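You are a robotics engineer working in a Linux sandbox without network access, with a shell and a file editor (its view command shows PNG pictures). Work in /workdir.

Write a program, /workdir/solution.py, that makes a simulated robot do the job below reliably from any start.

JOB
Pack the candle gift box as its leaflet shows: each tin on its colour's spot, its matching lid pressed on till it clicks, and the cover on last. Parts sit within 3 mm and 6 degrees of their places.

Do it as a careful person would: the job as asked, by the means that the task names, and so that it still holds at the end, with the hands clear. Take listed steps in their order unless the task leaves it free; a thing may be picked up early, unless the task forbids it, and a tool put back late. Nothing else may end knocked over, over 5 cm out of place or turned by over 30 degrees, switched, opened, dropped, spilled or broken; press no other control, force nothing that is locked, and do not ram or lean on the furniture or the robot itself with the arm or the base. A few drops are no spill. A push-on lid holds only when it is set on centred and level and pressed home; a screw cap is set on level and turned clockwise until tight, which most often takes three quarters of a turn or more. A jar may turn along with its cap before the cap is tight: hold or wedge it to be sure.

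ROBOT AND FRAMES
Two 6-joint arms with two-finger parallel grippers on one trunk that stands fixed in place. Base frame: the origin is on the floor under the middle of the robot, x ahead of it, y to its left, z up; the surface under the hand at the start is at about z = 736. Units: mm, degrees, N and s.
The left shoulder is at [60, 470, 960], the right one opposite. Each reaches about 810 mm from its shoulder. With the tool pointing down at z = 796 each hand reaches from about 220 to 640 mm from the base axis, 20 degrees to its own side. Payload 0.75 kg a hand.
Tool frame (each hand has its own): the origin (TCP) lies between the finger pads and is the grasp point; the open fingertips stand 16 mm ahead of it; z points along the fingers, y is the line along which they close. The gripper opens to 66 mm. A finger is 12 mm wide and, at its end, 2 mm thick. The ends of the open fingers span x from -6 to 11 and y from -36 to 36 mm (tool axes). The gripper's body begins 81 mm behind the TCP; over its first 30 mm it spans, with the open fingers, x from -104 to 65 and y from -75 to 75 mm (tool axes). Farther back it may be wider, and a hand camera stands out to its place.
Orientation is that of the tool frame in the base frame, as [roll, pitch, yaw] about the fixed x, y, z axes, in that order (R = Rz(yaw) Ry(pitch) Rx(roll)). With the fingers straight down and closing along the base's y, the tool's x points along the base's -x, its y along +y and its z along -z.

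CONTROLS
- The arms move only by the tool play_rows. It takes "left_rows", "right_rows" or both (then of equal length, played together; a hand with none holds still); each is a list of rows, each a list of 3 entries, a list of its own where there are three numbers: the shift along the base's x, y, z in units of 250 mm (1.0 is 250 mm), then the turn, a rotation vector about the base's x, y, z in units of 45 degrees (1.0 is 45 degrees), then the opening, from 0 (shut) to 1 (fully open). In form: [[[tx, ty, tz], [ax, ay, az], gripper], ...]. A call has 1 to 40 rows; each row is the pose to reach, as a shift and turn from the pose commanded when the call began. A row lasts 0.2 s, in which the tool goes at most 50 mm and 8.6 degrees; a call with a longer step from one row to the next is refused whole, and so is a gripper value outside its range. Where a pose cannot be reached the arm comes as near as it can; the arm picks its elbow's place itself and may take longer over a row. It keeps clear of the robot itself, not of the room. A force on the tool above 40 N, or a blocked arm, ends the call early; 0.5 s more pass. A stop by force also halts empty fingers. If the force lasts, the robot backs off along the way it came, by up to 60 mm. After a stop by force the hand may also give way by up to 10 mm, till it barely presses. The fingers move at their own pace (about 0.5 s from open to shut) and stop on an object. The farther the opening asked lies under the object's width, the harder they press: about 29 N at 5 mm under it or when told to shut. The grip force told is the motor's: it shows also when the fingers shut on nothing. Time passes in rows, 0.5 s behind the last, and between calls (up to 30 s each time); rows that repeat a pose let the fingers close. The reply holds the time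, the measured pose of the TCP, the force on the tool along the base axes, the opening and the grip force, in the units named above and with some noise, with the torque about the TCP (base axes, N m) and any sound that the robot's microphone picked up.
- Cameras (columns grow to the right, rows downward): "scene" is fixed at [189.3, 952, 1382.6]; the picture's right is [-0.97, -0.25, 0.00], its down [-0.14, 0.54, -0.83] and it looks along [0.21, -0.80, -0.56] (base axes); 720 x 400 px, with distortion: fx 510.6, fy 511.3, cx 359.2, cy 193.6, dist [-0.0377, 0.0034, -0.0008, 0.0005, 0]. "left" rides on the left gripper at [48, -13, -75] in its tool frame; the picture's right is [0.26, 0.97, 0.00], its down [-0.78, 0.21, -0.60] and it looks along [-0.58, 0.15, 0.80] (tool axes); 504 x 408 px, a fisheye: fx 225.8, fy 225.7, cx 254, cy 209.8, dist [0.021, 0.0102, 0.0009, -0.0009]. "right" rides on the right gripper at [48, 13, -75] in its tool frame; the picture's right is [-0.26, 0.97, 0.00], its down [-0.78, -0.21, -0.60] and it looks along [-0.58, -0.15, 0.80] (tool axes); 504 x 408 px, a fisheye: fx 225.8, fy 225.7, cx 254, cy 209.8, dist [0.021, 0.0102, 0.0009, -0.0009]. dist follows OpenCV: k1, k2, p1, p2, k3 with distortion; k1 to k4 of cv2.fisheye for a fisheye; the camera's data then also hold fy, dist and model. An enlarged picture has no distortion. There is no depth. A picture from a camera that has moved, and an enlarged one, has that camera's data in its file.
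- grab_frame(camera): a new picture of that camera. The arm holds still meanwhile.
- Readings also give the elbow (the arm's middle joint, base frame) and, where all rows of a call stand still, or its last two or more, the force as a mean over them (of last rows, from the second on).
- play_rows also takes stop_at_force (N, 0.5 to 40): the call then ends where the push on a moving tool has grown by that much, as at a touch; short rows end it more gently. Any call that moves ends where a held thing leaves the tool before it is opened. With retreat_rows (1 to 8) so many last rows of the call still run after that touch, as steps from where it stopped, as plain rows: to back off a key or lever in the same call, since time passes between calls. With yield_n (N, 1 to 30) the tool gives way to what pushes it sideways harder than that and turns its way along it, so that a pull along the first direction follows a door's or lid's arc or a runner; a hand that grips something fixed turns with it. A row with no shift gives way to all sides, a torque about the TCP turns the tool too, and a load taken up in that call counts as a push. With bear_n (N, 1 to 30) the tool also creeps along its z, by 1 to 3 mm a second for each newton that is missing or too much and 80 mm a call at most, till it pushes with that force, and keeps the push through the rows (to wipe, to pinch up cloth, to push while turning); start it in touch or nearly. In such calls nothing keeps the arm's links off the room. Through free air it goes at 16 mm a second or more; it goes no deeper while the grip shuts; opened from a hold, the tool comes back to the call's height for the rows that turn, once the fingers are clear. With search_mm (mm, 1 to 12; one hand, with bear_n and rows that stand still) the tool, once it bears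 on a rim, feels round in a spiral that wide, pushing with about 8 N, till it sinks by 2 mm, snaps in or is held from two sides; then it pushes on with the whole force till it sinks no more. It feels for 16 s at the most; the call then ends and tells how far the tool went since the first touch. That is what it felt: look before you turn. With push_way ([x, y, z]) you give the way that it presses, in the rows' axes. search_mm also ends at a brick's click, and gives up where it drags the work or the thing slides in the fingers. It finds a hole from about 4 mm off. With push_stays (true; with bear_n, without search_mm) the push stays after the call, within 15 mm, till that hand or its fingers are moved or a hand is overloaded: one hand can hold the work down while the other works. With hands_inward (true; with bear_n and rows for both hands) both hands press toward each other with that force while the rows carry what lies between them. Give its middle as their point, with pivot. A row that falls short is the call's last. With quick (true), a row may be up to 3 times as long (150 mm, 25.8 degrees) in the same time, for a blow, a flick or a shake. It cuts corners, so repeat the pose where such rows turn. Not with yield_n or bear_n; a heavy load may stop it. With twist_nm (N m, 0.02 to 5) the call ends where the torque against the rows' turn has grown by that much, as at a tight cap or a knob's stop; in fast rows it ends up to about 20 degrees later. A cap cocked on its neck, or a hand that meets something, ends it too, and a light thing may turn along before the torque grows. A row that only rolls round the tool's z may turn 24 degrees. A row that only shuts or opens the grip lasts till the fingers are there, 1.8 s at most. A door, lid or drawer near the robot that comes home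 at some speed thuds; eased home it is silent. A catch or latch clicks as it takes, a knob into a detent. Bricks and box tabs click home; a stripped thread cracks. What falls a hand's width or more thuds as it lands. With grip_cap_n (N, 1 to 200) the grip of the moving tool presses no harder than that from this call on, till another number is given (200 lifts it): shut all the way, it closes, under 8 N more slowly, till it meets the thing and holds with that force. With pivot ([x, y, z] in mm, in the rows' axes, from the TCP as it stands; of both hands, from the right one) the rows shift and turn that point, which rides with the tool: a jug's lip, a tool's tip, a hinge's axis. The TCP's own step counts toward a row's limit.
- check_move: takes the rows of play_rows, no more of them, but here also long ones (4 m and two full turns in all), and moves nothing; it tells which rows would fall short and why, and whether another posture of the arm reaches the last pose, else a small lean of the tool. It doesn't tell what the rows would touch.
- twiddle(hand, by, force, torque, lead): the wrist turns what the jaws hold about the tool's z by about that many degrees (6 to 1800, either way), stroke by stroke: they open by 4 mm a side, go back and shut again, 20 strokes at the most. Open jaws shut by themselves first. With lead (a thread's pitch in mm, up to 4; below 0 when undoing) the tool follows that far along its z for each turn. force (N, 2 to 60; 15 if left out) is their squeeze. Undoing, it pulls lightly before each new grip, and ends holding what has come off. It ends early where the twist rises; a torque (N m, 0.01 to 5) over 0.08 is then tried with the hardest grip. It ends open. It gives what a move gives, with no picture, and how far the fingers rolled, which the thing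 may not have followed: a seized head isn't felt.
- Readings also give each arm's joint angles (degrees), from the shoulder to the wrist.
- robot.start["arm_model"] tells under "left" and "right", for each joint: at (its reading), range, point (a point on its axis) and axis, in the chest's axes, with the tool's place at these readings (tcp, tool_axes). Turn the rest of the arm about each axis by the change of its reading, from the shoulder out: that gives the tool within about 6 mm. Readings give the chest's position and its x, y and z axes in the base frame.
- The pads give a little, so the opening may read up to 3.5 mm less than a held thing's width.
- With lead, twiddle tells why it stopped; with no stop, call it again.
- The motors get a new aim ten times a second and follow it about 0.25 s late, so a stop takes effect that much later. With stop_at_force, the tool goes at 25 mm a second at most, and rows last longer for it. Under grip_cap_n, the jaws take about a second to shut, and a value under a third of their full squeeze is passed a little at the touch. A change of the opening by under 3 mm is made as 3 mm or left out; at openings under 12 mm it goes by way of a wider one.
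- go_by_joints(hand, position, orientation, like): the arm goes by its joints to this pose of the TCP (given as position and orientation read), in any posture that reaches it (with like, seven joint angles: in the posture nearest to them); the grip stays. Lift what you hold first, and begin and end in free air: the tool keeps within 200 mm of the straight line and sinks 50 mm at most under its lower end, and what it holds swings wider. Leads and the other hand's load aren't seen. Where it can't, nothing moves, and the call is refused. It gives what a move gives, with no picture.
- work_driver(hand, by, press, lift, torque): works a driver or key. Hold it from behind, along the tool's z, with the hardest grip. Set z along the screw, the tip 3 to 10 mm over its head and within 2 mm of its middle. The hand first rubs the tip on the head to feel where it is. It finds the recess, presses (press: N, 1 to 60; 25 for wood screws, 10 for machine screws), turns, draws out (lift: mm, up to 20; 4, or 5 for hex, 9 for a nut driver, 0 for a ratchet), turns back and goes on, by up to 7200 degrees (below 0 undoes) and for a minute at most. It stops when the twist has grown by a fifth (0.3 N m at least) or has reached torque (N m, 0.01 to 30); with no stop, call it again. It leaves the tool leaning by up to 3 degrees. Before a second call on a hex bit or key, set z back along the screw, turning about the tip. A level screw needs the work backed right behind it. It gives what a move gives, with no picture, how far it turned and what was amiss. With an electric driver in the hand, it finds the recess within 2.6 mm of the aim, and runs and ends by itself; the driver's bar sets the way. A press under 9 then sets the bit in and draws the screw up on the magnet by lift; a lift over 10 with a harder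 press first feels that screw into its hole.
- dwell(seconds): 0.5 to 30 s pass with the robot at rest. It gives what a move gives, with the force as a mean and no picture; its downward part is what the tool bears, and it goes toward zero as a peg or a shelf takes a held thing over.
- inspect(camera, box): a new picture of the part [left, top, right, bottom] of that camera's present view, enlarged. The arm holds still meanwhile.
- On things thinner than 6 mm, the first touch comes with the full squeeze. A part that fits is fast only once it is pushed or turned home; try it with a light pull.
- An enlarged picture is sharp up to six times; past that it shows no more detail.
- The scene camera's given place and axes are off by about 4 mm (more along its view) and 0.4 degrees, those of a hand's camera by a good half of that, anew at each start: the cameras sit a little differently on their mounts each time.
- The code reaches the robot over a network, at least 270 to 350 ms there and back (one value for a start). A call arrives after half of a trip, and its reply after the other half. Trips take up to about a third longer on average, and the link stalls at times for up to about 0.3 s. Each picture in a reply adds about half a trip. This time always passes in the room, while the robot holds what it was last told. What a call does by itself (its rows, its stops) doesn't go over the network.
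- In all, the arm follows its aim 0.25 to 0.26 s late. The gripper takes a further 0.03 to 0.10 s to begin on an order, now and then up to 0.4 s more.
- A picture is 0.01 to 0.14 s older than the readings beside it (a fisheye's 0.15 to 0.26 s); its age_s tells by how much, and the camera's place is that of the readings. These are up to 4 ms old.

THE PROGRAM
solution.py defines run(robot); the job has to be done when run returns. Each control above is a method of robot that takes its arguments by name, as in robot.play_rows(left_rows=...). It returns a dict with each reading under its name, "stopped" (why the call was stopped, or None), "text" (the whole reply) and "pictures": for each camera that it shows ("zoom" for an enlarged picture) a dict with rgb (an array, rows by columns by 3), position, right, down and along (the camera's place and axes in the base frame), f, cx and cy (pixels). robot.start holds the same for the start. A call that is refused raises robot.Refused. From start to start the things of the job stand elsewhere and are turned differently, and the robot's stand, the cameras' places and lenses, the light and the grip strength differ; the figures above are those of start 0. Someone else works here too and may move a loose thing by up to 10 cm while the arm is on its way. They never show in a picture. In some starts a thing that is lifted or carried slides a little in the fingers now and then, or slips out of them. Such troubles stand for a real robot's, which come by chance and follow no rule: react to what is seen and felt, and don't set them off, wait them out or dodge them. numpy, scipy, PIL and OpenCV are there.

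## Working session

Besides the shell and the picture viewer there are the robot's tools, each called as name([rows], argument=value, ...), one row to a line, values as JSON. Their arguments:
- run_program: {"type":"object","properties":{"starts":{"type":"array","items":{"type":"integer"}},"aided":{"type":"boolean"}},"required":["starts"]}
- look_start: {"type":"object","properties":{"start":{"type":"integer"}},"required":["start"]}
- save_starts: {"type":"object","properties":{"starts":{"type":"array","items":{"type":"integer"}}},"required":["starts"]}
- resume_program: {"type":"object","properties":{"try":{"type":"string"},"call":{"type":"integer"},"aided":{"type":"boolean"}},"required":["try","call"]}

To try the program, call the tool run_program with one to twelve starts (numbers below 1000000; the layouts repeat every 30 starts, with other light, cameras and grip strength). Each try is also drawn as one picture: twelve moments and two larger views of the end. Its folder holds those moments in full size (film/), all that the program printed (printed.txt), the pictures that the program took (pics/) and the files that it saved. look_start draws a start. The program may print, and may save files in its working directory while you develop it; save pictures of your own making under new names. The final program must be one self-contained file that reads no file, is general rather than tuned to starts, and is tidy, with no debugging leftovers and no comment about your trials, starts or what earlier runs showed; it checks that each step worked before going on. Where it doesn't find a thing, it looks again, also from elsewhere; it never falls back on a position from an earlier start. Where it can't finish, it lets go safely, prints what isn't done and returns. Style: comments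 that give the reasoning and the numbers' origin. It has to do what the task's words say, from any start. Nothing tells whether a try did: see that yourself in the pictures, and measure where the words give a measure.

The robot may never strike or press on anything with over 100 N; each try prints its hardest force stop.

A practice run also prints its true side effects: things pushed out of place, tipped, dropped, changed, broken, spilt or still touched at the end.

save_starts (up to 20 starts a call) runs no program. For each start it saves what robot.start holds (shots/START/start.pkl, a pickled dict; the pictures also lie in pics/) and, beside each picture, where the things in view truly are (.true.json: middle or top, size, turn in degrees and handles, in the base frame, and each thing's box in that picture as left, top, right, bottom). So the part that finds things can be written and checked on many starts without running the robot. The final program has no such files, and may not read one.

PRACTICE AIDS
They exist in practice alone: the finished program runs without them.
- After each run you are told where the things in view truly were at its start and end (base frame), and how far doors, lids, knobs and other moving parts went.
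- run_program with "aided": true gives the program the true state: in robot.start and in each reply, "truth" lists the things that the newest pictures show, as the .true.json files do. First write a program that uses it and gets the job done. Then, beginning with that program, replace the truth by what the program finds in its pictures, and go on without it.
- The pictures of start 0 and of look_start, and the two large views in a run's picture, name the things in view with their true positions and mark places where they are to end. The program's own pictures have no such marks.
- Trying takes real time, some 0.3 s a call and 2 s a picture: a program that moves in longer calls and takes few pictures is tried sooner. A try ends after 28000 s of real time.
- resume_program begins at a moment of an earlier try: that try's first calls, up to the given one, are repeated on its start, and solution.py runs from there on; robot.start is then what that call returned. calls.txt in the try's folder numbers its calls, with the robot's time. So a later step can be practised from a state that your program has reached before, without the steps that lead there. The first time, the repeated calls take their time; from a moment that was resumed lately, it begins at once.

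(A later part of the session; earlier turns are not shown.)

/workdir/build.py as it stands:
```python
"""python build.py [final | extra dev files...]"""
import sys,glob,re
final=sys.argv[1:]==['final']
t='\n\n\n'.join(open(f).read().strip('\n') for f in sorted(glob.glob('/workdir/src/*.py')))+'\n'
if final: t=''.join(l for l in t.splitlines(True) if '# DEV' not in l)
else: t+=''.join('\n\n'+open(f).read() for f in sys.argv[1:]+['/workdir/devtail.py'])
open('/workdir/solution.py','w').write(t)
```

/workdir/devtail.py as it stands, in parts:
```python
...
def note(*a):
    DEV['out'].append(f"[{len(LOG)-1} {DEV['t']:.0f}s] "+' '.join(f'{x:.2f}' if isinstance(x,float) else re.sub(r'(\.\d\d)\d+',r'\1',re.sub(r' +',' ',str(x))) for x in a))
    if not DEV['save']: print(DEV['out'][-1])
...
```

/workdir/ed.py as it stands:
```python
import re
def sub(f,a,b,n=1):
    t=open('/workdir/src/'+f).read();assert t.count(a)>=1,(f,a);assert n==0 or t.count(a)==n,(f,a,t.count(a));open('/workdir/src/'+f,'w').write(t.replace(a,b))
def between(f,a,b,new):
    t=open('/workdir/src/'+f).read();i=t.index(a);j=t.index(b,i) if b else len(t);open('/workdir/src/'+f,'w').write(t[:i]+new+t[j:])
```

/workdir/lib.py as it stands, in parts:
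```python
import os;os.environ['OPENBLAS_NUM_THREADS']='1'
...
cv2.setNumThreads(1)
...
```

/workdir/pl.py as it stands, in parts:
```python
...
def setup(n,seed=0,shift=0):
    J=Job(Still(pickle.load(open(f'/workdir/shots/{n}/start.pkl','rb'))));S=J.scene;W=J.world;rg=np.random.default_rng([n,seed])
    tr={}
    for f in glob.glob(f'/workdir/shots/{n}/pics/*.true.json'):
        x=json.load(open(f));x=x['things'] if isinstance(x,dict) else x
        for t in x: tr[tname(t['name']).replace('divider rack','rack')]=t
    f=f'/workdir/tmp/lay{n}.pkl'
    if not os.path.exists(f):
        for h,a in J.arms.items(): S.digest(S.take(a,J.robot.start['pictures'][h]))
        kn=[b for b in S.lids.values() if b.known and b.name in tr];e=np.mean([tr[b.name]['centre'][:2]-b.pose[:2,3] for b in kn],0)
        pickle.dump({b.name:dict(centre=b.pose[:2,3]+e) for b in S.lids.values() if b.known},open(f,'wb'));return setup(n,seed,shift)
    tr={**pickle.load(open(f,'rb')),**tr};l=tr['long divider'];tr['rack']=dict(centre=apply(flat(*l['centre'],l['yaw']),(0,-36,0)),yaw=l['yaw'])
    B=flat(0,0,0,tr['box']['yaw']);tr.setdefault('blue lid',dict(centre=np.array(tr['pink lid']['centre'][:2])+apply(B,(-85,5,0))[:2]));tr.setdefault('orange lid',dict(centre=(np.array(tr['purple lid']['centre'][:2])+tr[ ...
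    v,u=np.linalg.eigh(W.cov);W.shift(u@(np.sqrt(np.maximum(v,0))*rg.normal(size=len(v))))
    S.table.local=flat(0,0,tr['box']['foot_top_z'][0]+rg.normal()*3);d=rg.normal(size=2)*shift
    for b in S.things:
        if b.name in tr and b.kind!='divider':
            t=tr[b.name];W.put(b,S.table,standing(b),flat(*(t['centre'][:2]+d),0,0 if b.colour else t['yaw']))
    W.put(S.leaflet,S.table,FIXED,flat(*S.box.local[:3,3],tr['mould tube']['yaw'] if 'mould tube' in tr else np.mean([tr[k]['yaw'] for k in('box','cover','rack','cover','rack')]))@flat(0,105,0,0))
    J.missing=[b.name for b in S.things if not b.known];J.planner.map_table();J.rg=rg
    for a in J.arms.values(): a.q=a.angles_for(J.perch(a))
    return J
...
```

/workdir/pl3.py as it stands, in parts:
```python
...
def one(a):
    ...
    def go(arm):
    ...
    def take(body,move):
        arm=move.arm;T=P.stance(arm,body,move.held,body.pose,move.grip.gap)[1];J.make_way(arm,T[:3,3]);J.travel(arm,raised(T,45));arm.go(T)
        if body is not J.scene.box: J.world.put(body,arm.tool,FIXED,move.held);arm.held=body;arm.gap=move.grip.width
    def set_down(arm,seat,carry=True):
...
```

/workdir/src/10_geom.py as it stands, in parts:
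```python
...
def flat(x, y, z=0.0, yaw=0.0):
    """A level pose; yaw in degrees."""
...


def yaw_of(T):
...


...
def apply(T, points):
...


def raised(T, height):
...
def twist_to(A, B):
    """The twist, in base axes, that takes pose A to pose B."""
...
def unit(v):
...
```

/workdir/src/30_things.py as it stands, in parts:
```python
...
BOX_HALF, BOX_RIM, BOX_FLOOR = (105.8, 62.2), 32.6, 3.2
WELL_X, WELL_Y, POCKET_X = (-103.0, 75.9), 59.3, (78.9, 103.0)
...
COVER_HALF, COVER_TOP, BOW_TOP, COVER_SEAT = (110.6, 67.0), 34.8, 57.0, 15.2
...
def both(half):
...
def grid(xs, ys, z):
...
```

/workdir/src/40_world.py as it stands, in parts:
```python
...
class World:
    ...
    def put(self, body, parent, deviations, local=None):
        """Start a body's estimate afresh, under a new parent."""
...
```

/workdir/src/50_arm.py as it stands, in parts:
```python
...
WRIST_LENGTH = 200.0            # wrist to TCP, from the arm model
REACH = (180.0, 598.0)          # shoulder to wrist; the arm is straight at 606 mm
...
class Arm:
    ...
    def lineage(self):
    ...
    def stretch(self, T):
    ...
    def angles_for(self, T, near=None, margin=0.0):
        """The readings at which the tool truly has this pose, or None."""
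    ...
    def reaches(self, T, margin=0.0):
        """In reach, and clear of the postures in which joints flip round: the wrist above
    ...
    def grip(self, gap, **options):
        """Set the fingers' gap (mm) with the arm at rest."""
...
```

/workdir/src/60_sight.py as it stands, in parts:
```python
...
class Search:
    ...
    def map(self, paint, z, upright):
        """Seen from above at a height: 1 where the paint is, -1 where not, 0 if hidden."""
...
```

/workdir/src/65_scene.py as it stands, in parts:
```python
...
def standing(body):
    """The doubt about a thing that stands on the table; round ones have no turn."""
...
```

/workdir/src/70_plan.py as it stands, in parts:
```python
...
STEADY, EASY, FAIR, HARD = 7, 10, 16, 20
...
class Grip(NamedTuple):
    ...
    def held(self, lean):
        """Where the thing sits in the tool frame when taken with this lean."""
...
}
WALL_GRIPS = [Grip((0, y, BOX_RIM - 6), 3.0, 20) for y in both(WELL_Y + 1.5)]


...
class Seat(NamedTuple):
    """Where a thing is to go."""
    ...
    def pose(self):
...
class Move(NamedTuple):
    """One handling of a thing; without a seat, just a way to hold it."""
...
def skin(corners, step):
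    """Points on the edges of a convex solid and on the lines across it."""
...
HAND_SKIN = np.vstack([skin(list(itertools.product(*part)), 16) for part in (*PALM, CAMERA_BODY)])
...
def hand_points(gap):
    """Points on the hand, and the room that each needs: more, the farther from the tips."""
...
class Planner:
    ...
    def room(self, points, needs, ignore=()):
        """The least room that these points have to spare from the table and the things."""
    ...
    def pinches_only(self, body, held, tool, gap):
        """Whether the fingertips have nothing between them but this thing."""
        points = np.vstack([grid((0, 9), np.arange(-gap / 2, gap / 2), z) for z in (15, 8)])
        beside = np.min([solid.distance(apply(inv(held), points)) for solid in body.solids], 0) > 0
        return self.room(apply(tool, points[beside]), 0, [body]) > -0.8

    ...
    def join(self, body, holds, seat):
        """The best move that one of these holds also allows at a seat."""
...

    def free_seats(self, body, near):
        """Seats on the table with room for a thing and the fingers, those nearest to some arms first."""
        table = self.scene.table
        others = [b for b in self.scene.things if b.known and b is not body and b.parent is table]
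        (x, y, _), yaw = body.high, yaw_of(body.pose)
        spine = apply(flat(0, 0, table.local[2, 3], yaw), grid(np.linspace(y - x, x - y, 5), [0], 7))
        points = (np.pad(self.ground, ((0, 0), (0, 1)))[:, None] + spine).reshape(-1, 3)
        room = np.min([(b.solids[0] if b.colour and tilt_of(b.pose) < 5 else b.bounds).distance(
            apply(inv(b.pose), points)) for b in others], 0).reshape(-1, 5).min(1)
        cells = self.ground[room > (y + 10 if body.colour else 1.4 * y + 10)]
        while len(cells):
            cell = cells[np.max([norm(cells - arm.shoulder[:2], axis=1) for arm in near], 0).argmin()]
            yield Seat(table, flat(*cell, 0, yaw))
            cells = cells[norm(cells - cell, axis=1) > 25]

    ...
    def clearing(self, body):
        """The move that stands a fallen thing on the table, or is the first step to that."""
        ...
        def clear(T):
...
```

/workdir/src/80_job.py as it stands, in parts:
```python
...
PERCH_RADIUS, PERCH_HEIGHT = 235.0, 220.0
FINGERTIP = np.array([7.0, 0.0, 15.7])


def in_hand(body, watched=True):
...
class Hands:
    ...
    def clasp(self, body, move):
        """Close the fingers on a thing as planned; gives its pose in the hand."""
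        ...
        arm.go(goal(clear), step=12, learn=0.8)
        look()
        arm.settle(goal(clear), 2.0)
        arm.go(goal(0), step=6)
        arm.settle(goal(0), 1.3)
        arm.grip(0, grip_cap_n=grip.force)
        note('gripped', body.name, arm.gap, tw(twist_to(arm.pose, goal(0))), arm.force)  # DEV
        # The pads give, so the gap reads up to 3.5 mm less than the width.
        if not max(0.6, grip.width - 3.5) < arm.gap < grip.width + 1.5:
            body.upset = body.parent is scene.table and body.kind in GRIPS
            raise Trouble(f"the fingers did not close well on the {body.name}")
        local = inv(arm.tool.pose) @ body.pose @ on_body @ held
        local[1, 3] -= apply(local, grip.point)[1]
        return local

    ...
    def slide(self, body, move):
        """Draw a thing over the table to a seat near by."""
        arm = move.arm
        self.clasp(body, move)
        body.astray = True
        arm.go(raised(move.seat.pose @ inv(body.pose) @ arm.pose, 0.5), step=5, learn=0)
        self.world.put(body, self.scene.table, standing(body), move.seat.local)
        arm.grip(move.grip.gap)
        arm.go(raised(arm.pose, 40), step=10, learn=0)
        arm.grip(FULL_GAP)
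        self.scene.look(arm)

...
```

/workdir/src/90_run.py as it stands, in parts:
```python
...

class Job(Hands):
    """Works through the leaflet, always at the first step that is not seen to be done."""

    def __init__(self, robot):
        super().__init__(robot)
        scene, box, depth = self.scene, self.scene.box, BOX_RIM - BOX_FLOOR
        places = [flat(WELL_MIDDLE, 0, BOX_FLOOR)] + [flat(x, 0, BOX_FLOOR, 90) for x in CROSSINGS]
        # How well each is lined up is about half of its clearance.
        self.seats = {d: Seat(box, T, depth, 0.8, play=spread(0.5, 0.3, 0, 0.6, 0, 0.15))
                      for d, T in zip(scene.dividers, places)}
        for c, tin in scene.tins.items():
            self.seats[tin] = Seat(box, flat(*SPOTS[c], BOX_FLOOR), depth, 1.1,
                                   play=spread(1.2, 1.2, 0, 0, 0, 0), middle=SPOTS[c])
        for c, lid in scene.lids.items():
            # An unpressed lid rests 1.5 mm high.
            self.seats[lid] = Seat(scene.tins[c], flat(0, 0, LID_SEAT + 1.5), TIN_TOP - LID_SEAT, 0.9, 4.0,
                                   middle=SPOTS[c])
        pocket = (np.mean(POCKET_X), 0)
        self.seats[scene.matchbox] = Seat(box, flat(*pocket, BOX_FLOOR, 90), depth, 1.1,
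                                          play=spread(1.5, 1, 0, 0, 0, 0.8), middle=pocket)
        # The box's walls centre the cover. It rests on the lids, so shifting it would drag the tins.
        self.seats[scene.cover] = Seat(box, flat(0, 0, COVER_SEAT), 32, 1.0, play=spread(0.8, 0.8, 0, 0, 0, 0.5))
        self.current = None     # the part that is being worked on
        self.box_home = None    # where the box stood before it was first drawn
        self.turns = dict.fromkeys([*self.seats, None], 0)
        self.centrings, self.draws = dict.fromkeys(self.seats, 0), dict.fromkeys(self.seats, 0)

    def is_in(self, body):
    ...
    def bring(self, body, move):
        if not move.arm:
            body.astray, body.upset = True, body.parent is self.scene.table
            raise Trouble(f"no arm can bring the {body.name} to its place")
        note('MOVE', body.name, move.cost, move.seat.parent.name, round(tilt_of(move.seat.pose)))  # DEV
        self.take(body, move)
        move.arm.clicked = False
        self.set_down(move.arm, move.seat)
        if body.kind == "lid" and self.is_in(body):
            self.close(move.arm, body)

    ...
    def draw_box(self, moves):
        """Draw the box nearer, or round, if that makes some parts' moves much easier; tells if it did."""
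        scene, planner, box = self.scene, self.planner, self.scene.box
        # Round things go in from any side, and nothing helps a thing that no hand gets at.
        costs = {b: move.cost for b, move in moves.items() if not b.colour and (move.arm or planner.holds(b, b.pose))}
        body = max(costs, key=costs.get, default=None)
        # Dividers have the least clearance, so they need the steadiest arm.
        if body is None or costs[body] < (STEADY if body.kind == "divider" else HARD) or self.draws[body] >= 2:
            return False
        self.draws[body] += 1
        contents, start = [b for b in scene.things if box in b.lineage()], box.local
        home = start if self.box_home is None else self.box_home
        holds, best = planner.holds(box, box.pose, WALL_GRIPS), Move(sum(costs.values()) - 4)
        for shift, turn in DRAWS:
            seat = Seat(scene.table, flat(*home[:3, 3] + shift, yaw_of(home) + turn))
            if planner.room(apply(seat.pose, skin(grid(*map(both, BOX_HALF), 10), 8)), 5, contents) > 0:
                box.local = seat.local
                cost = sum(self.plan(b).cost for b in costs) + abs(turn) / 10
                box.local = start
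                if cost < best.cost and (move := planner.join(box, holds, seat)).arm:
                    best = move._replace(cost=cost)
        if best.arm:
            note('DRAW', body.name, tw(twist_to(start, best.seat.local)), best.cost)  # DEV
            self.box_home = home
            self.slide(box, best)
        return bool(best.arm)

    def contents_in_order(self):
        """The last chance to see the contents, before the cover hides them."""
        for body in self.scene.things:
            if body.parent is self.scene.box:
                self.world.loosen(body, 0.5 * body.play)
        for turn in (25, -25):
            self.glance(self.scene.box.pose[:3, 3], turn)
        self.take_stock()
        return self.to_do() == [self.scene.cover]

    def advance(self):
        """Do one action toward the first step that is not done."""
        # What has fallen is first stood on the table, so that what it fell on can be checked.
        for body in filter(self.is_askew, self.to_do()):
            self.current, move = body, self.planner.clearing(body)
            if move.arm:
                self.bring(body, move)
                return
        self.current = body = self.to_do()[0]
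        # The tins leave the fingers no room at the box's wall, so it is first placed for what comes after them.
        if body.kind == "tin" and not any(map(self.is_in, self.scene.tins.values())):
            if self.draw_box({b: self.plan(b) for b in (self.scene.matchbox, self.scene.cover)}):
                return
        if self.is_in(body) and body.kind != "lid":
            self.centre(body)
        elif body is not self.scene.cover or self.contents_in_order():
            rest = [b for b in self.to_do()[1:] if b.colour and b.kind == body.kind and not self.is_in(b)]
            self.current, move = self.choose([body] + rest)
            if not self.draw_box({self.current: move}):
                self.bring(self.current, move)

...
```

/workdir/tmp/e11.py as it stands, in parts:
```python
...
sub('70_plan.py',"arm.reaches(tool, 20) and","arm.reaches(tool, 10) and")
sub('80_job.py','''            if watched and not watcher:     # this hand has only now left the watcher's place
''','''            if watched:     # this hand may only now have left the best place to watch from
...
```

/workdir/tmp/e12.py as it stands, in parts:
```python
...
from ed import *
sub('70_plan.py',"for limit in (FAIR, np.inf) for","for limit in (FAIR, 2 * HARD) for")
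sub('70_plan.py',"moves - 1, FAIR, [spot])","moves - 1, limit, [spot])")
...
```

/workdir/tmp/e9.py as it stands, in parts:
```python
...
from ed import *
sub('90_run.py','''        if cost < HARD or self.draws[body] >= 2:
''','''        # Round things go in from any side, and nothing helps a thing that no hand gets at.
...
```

```bash
cd /workdir && python - <<'E'
from ed import *
sub('70_plan.py','''WALL_GRIPS = [Grip((0, y, BOX_RIM - 6), 3.0, 20) for y in both(WELL_Y + 1.5)]
''','''# The box is slid by a long wall, or by its pocket's once the tins are in. The rack and the cover
# are too broad for the fingers, and are dragged by the shut fingertips, laid on the top near one end.
WALL_GRIPS = [Grip((0, y, BOX_RIM - 6), 3.0, 20) for y in both(WELL_Y + 1.5)]
SLIDE_GRIPS = {
    "box": [Grip((POCKET_X[1] + 1.5, 0, BOX_RIM - 6), 3.0, 20, turn=(0, 0, 90))],
    "rack": [Grip((-85, y, 15.0), 0, 0, turn=(0, 0, yaw)) for y in both(12) for yaw in (-25, 0, 25)],
    "cover": [Grip((-96, y, COVER_TOP + 3), 0, 0, turn=(0, 0, -0.7 * y)) for y in (-48, -24, 24, 48)],
}
''')
sub('70_plan.py','''    def free_seats(self, body, near):''','''    def has_way(self, body, seat):
        """Whether a thing can slide to a seat on the table, which is less than its own length away."""
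        riders = [b for b in self.scene.things if body in b.lineage()]
        foot = skin(grid(*zip(body.low[:2], body.high[:2]), 10), 8)
        return self.room(apply(seat.pose, foot), 5, riders) > 0

    def sliding(self, body, local):
        """The move that slides the box, the rack or the cover to a pose on the table."""
        seat = Seat(self.scene.table, local)
        holds = self.holds(body, body.pose, SLIDE_GRIPS[body.kind]) if self.has_way(body, seat) else []
        return self.join(body, holds, seat)

    def free_seats(self, body, near):''')
sub('80_job.py','if not max(0.6, grip.width - 3.5) < arm.gap < grip.width + 1.5:','if grip.width and not max(0.6, grip.width - 3.5) < arm.gap < grip.width + 1.5:')
between('80_job.py','''        """Draw a thing over the table to a seat near by."""''','''        self.world.put(body, self.scene.table, standing(body), move.seat.local)''','''        """Draw a thing over the table to a seat near by; fingertips that only lie on it press meanwhile."""
        arm = move.arm
        self.clasp(body, move)
        body.astray = True
        start = raised(arm.pose, 0.5 if move.grip.width else -DRAG_DEPTH)
        arm.go(start, move.seat.pose @ inv(body.pose) @ start, step=5, learn=0)
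        note('slid', body.name, arm.force, tw(twist_to(arm.pose, move.seat.pose @ inv(body.pose) @ start)))  # DEV
''')
sub('80_job.py','''FINGERTIP = np.array([7.0, 0.0, 15.7])
''','''FINGERTIP = np.array([7.0, 0.0, 15.7])
DRAG_DEPTH = 9.0    # mm; aimed this far into a thing, a stretched arm presses on it with about 5 N
''')
sub('90_run.py','''        contents, start = [b for b in scene.things if box in b.lineage()], box.local
        home = start if self.box_home is None else self.box_home
''','''        start, home = box.local, self.homes.get(box, box.local)
''')
sub('90_run.py','if planner.room(apply(seat.pose, skin(grid(*map(both, BOX_HALF), 10), 8)), 5, contents) > 0:','if planner.has_way(box, seat):')
sub('90_run.py','self.box_home = home','self.homes[box] = home')
sub('90_run.py','''        self.box_home = None    # where the box stood before it was first drawn
''','''        self.homes = {}         # where the box and the rack stood before they were first drawn
        self.box_place = None   # where the box is to go back to, while it makes way for the cover
''')
sub('90_run.py','''

class Job(Hands):''','''RACK_DRAG = 38.0    # mm; likewise
COVER_DRAG = 160.0  # mm; brings its knot well into reach if the fingertips get to its near end


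class Job(Hands):''')
sub('90_run.py','''    def contents_in_order(self):''','''    def is_remote(self, body):
        """Whether a part that stands as it should is too far off for a good hold."""
        holds = self.planner.holds(body, body.pose)
        distance = min(norm(arm.shoulder - body.pose[:3, 3]) for arm in self.arms.values())
        return distance > REACH[1] + WRIST_LENGTH / 2 and not (holds and holds[0].cost < HARD)

    def fetch_rack(self):
        """Drag the rack toward the nearer shoulder, if a divider in it is too far off; tells if it did."""
        rack = self.scene.rack
        home = self.homes.get(rack, rack.local)
        way = min((arm.shoulder[:2] - home[:2, 3] for arm in self.arms.values()), key=norm)
        goal = flat(*RACK_DRAG * unit(way)) @ home
        if norm((goal - rack.local)[:3, 3]) < 10 or not any(
                self.is_remote(d) for d in self.scene.dividers if d.parent is rack):
            return False
        move = self.planner.sliding(rack, goal)
        if move.arm:
            note('FETCH rack', move.cost)  # DEV
            self.homes[rack] = home
            self.slide(rack, move)
        return bool(move.arm)

    def fetch_cover(self):
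        """Do one action toward fetching a cover that is too far off; tells if there was any.

        It is dragged along the table, and the box makes way. Then it is carried aside, and the box put back.
        """
        planner, box, cover = self.planner, self.scene.box, self.scene.cover
        place = box.local if self.box_place is None else self.box_place
        along = planner.frame[:2, 0]
        drag = flat(*COVER_DRAG * along * np.sign(along @ (box.local - cover.local)[:2, 3]))
        aside = norm((box.local - place)[:3, 3]) > 8
        if self.is_remote(cover):
            body, move = cover, planner.sliding(cover, drag @ cover.local)
            if not move.arm and not aside:
                body, move = box, planner.sliding(box, drag @ place)
        else:
            body, move = box, planner.sliding(box, place) if aside else Move()
        note('FETCH cover', body.name, move.cost, aside)  # DEV
        self.box_place = place if aside or move.arm else None
        if move.arm:
            self.slide(body, move)
        elif aside:
            self.bring(cover, planner.clearing(cover))
        return aside or bool(move.arm)

    def contents_in_order(self):''')
sub('90_run.py','''        # The tins leave the fingers no room''','''        # The cover is fetched when the table is clearest, and the box can still be held by its pocket.
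        if not self.is_in(body) and (body.kind == "divider" and self.fetch_rack()
                                     or body.kind == "matchbox" and self.fetch_cover()):
            return
        # The tins leave the fingers no room''')
E
cat > pl5.py <<'E'
"""offline: the plan log of far stands"""
import pl3
from pl3 import *
def two(a):
    DEV['out'].clear();r=one(a);return r,[l.split('] ')[1][:46] for l in DEV['out'] if re.search('MOVE (long|first|second|match|cover)|DRAW|FETCH',l)]
if __name__=='__main__':
    with mp.Pool(2) as P:
        for r,o in P.imap(two,eval(sys.argv[1])): print(*r,'\n   ',' | '.join(o),flush=True)
E
sed -i 's/if body is not J.scene.box: J.world.put/if move.grip.width and body is not J.scene.box: J.world.put/' pl3.py
timeout 570 python pl5.py "[(50,0),(3190,0),(100,0),(80,1)]"
```

```text
multiprocessing.pool.RemoteTraceback: 
"""
Traceback (most recent call last):
  File "/workdir/pl5.py", line 5, in two
    DEV['out'].clear();r=one(a);return r,[l.split('] ')[1][:46] for l in DEV['out'] if re.search('MOVE (long|first|second|match|cover)|DRAW|FETCH',l)]
                         ~~~^^^
  File "/workdir/pl3.py", line 42, in one
    try: J.advance()
         ~~~~~~~~~^^
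  File "/workdir/src/90_run.py", line 229, in advance
    or body.kind == "matchbox" and self.fetch_cover()):
                                   ~~~~~~~~~~~~~~~~^^
  File "/workdir/src/90_run.py", line 195, in fetch_cover
    body, move = cover, planner.sliding(cover, drag @ cover.local)
                        ~~~~~~~~~~~~~~~^^^^^^^^^^^^^^^^^^^^^^^^^^^
  File "/workdir/src/70_plan.py", line 255, in sliding
    holds = self.holds(body, body.pose, SLIDE_GRIPS[body.kind]) if self.has_way(body, seat) else []
            ~~~~~~~~~~^^^^^^^^^^^^^^^^^^^^^^^^^^^^^^^^^^^^^^^^^
  File "/workdir/src/70_plan.py", line 231, in holds
    found += [Move(extra + self.stance(arm, body, held, place, gap)[0], arm, grip, held)
                           ~~~~~~~~~~~^^^^^^^^^^^^^^^^^^^^^^^^^^^^^
  File "/workdir/src/70_plan.py", line 218, in stance
    and self.pinches_only(body, held, tool, gap)
        ~~~~~~~~~~~~~~~~~^^^^^^^^^^^^^^^^^^^^^^^
  File "/workdir/src/70_plan.py", line 190, in pinches_only
    beside = np.min([solid.distance(apply(inv(held), points)) for solid in body.solids], 0) > 0
                                    ~~~~~^^^^^^^^^^^^^^^^^^^
  File "/workdir/src/10_geom.py", line 38, in apply
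    return np.asarray(points, float) @ T[:3, :3].T + T[:3, 3]
           ~~~~~~~~~~~~~~~~~~~~~~~~~~^~~~~~~~~~~~~
ValueError: matmul: Input operand 1 has a mismatch in its core dimension 0, with gufunc signature (n?,k),(k,m?)->(n?,m?) (size 3 is different from 0)
"""

The above exception was the direct cause of the following exception:

Traceback (most recent call last):
  File "/workdir/pl5.py", line 8, in <module>
    for r,o in P.imap(two,eval(sys.argv[1])): print(*r,'\n   ',' | '.join(o),flush=True)
               ~~~~~~^^^^^^^^^^^^^^^^^^^^^^^
ValueError: matmul: Input operand 1 has a mismatch in its core dimension 0, with gufunc signature (n?,k),(k,m?)->(n?,m?) (size 3 is different from 0)
```

```bash
cd /workdir && python - <<'E'
from ed import *
sub('70_plan.py','np.arange(-gap / 2, gap / 2), z)','np.linspace(-gap / 2, gap / 2), z)')
E
timeout 570 python pl5.py "[(50,0),(3190,0),(100,0),(80,1)]" 2>&1 | tail -20
```

```text
50 [7, 7] ['long divider: no arm can bring the long divider to its place', 'first short divider: no arm can bring the first short divider to its place', 'second short divider: no arm can bring the second short divider to its place', 'matchbox: no arm can bring the cover to its place', 'cover: no arm can bring the cover to its place'] {(310.0, 140.0), (370.0, 150.0)} 15 
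    FETCH cover box 7.80 False | FETCH cover cover inf True
3190 [7, 7] ['long divider: no arm can bring the long divider to its place', 'first short divider: no arm can bring the first short divider to its place', 'second short divider: no arm can bring the second short divider to its place', 'matchbox: no arm can bring the cover to its place', 'cover: no arm can bring the cover to its place'] {(450.0, 160.0), (370.0, 150.0)} 45 
    FETCH cover box 7.90 False | FETCH cover cover inf True
100 [7, 7] ['yellow lid: the right arm has no clear way to [ 179. -397.  806.]', 'matchbox: no arm can bring the cover to its place', 'cover: no arm can bring the cover to its place'] {(250.0, 130.0), (370.0, 220.0), (310.0, 160.0), (250.0, 160.0)} 30 
    MOVE long divider 10.12 box 0 | MOVE first short divider 8.05 box 0 | MOVE second short divider 7.82 box 0 | FETCH cover box 8.13 False | FETCH cover cover inf True
80 [7, 7] ['long divider: no arm can bring the long divider to its place', 'first short divider: no arm can bring the first short divider to its place', 'second short divider: no arm can bring the second short divider to its place', 'matchbox: no arm can bring the cover to its place', 'cover: no arm can bring the cover to its place'] {(310.0, 140.0), (370.0, 150.0)} 15 
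    FETCH cover box 7.78 False | FETCH cover cover inf True
```

```bash
cd /workdir && cat > tmp/d.py <<'E'
import sys;sys.path.insert(0,'/workdir')
from pl import *
DEV['save']=True
for n in(50,3190,100):
    J=setup(n);S=J.scene;P=J.planner;arm=J.arms['right'];F=inv(P.frame)
    print(n,'shoulder',apply(F,arm.shoulder).round(),apply(F,J.arms['left'].shoulder).round(),{b.name:(apply(F,b.pose[:3,3])[:2].round().tolist(),round(yaw_of(F@b.pose))) for b in(S.box,S.cover,S.rack,S.matchbox)},'lim',degrees(arm.limits[1:3]).round().tolist())
    for b in(S.rack,S.cover):
        if b is S.cover:
            for t in S.things:
                if t.kind in('tin','lid','divider'): t.known=False
            S.box.local=flat(*160*P.frame[:2,0])@S.box.local;print('  way',[P.has_way(b,Seat(S.table,flat(*d*P.frame[:2,0])@b.local)) for d in(10,80,160)])
        for lean in(45,50,54,57,60):
            R=[]
            for g in SLIDE_GRIPS[b.kind]:
                T=b.pose@flat(0,0,0,180)@inv(g.held(lean));pts,needs=hand_points(0);up=pts[:,2]<0;q=arm.angles_for(T)
                R.append((round(arm.stretch(T)),int(arm.reaches(T,1)),round(P.room(apply(T,pts[up]),needs[up],[b])),round(min(s.distance(apply(inv(g.held(lean)),HAND_SKIN)).min() for s in b.solids))))
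            print(' ',b.name,lean,sorted(R)[:3])
E
python tmp/d.py
```

```text
50 shoulder [ 498. -492.  215.] [ -202. -1119.   215.] {'box': ([1.0, -105.0], -3), 'cover': ([-253.0, -87.0], 7), 'rack': ([-271.0, -251.0], -4), 'matchbox': ([-82.0, -233.0], -22)} lim [[-104.0, 70.0], [2.0, 178.0]]
  rack 45 [(581, 1, 19, 48), (583, 1, -10, 53), (586, 1, 8, 48)]
  rack 50 [(570, 1, 11, 42), (572, 1, -16, 56), (575, 1, 6, 42)]
  rack 54 [(562, 1, 4, 38), (564, 1, -20, 59), (567, 1, 4, 38)]
  rack 57 [(557, 1, -1, 38), (559, 1, -21, 60), (562, 1, -1, 38)]
  rack 60 [(553, 1, -6, 39), (555, 1, -21, 62), (557, 1, -6, 39)]
  way [True, True, True]
  cover 45 [(604, 0, 13, 48), (630, 0, 42, 48), (727, 0, -7, 48)]
  cover 50 [(592, 0, 9, 45), (620, 0, 34, 43), (723, 0, -13, 43)]
  cover 54 [(583, 1, 6, 47), (612, 0, 27, 46), (720, 0, -14, 46)]
  cover 57 [(578, 1, 5, 48), (607, 0, 22, 47), (718, 0, -13, 47)]
  cover 60 [(573, 0, 5, 49), (603, 0, 17, 48), (717, 0, -13, 48)]
3190 shoulder [ 476. -547.  213.] [ -248. -1146.   213.] {'box': ([0.0, -105.0], 0), 'cover': ([-234.0, -56.0], -2), 'rack': ([-241.0, -218.0], 3), 'matchbox': ([-48.0, -262.0], -13)} lim [[-104.0, 70.0], [2.0, 178.0]]
  rack 45 [(565, 1, -12, 48), (578, 1, -8, 48), (588, 1, -15, 53)]
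  rack 50 [(554, 1, -15, 42), (566, 1, -16, 42), (579, 1, -15, 56)]
  rack 54 [(545, 0, -21, 38), (558, 0, -17, 38), (573, 1, -15, 59)]
  rack 57 [(540, 0, -21, 38), (553, 0, -17, 38), (569, 1, -15, 60)]
  rack 60 [(536, 0, -21, 39), (548, 0, -17, 39), (566, 1, -15, 62)]
  way [False, False, False]
  cover 45 [(611, 0, 26, 48), (633, 0, 41, 48), (724, 0, -10, 48)]
  cover 50 [(599, 0, 19, 45), (622, 0, 34, 43), (719, 0, -11, 43)]
  cover 54 [(590, 0, 18, 47), (614, 0, 27, 46), (715, 0, -11, 46)]
  cover 57 [(584, 1, 18, 48), (609, 0, 22, 47), (713, 0, -14, 47)]
  cover 60 [(579, 0, 17, 49), (604, 0, 17, 48), (712, 0, -12, 48)]
100 shoulder [ 485. -297.  217.] [-238. -897.  217.] {'box': ([0.0, -105.0], 0), 'cover': ([-234.0, -56.0], -2), 'rack': ([-241.0, -218.0], 3), 'matchbox': ([-47.0, -261.0], -13)} lim [[-104.0, 70.0], [2.0, 178.0]]
  rack 45 [(501, 1, -16, 53), (506, 1, -12, 48), (507, 1, -8, 53)]
  rack 50 [(490, 1, -16, 56), (495, 1, -14, 42), (496, 1, -9, 56)]
  rack 54 [(483, 0, -16, 59), (488, 0, -9, 59), (488, 1, -20, 38)]
  rack 57 [(478, 0, -16, 60), (483, 0, -21, 38), (484, 0, -12, 60)]
  rack 60 [(474, 0, -16, 62), (479, 0, -22, 39), (480, 0, -14, 62)]
  way [False, False, False]
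  cover 45 [(513, 1, 41, 48), (516, 1, 26, 48), (566, 1, -10, 48)]
  cover 50 [(501, 0, 34, 43), (505, 1, 19, 45), (558, 1, -11, 43)]
  cover 54 [(493, 0, 27, 46), (498, 1, 17, 47), (553, 1, -11, 46)]
  cover 57 [(487, 0, 22, 47), (493, 1, 17, 48), (550, 1, -14, 47)]
  cover 60 [(482, 0, 17, 48), (489, 0, 17, 49), (547, 1, -12, 48)]
```

```bash
cd /workdir && python - <<'E'
from ed import *
sub('70_plan.py','''[Grip((-96, y, COVER_TOP + 3), 0, 0, turn=(0, 0, -0.7 * y)) for y in (-48, -24, 24, 48)]''','''[Grip((-99, y, COVER_TOP + 3), 0, 0, turn=(0, 0, yaw)) for y in both(54) for yaw in (-28, 0, 28)]''')
between('90_run.py','''        move = self.planner.sliding(rack, goal)''','''    def fetch_cover''','''        move, matchbox = self.planner.sliding(rack, goal), self.scene.matchbox
        note('FETCH rack', move.cost)  # DEV
        if move.arm:
            self.homes[rack] = home
            self.slide(rack, move)
        else:
            self.bring(matchbox, self.planner.clearing(matchbox))
        return True

''')
E
sed -i 's/@flat(0,105,0,0))/@flat(0,105+25*(n%30==10),0,0))/' pl.py
sed -i "s/note('MOVE', body.name, move.cost, move.seat.parent.name, round(tilt_of(move.seat.pose)))/note('MOVE', body.name, move.cost, move.seat.parent.name, round(tilt_of(move.seat.pose)), move.seat.pose[:2, 3].round())/" src/90_run.py; sed -i 's/\[:46\]/[:56]/' pl5.py
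timeout 570 python pl5.py "[(50,0),(3190,0),(100,0),(80,1)]" 2>&1 | tail -20 | cut -c1-900
```

```text
50 [7, 7] ['long divider: no arm can bring the long divider to its place', 'first short divider: no arm can bring the first short divider to its place', 'matchbox: no arm can bring the cover to its place', 'cover: no arm can bring the cover to its place'] {(450.0, 160.0), (370.0, 150.0)} 15 
    FETCH rack inf | MOVE matchbox 1.17 table 0 [ 605. -209.] | FETCH rack 19.22 | DRAW second short divider [ 0. -36. 0. 0. 0. 11. | MOVE second short divider 25.79 box 0 [ 704. -358.] | FETCH cover box 7.78 False | FETCH cover cover inf True
3190 [7, 7] [] set() 0 
    FETCH rack inf | MOVE matchbox 0.52 table 0 [ 599. -254.] | FETCH rack inf | MOVE matchbox 0.27 table 0 [ 599. -254.] | FETCH rack inf | MOVE matchbox 0.27 table 0 [ 599. -254.] | FETCH rack inf | MOVE matchbox 0.27 table 0 [ 599. -254.] | FETCH rack inf | MOVE matchbox 0.27 table 0 [ 599. -254.] | FETCH rack inf | MOVE matchbox 0.27 table 0 [ 599. -254.] | FETCH rack inf | MOVE matchbox 0.27 table 0 [ 599. -254.] | FETCH rack inf | MOVE matchbox 0.27 table 0 [ 599. -254.] | FETCH rack inf | MOVE matchbox 0.27 table 0 [ 599. -254.] | FETCH rack inf | MOVE matchbox 0.27 table 0 [ 599. -254.] | FETCH rack inf | MOVE matchbox 0.27 table 0 [ 599. -254.] | FETCH rack inf | MOVE matchbox 0.27 table 0 [ 599. -254.] | FETCH rack inf | MOVE matchbox 0.27 table 0 [ 599. -254.] | FETCH rack inf | MOVE matchbox 0.27 table 0 [ 599. -254.] | FETCH rack inf | MOVE matchbox 0.27 table 0 [ 599. -254.
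100 [7, 7] ['yellow lid: the right arm has no clear way to [ 179. -397.  806.]', 'matchbox: no arm can bring the cover to its place'] {(250.0, 130.0), (370.0, 220.0), (310.0, 160.0), (250.0, 160.0)} 15 
    MOVE long divider 10.12 box 0 [ 526. -207.] | MOVE first short divider 8.05 box 0 [ 506. -230.] | MOVE second short divider 7.82 box 0 [ 545. -183.] | FETCH cover box 8.13 False | FETCH cover cover 8.22 True | FETCH cover box inf True | MOVE cover 1.00 box 0 [ 415. -340.]
80 [7, 7] ['long divider: no arm can bring the long divider to its place', 'first short divider: no arm can bring the first short divider to its place', 'matchbox: no arm can bring the cover to its place', 'cover: no arm can bring the cover to its place'] {(450.0, 160.0), (310.0, 140.0), (370.0, 150.0)} 15 
    FETCH rack inf | MOVE matchbox 1.06 table 0 [ 605. -199.] | FETCH rack 18.26 | DRAW second short divider [-12.73 -12.73 0. 0. 0. 0.  | MOVE second short divider 27.95 box 0 [ 698. -340.] | FETCH cover box 7.75 False | FETCH cover cover inf True
```

```bash
cd /workdir && cp -r src old/src_v4_abandoned && cp old/src_v3/*.py src/ && python build.py final && cmp solution.py old/final_v3.py && python build.py
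```

```text
(no output)
```

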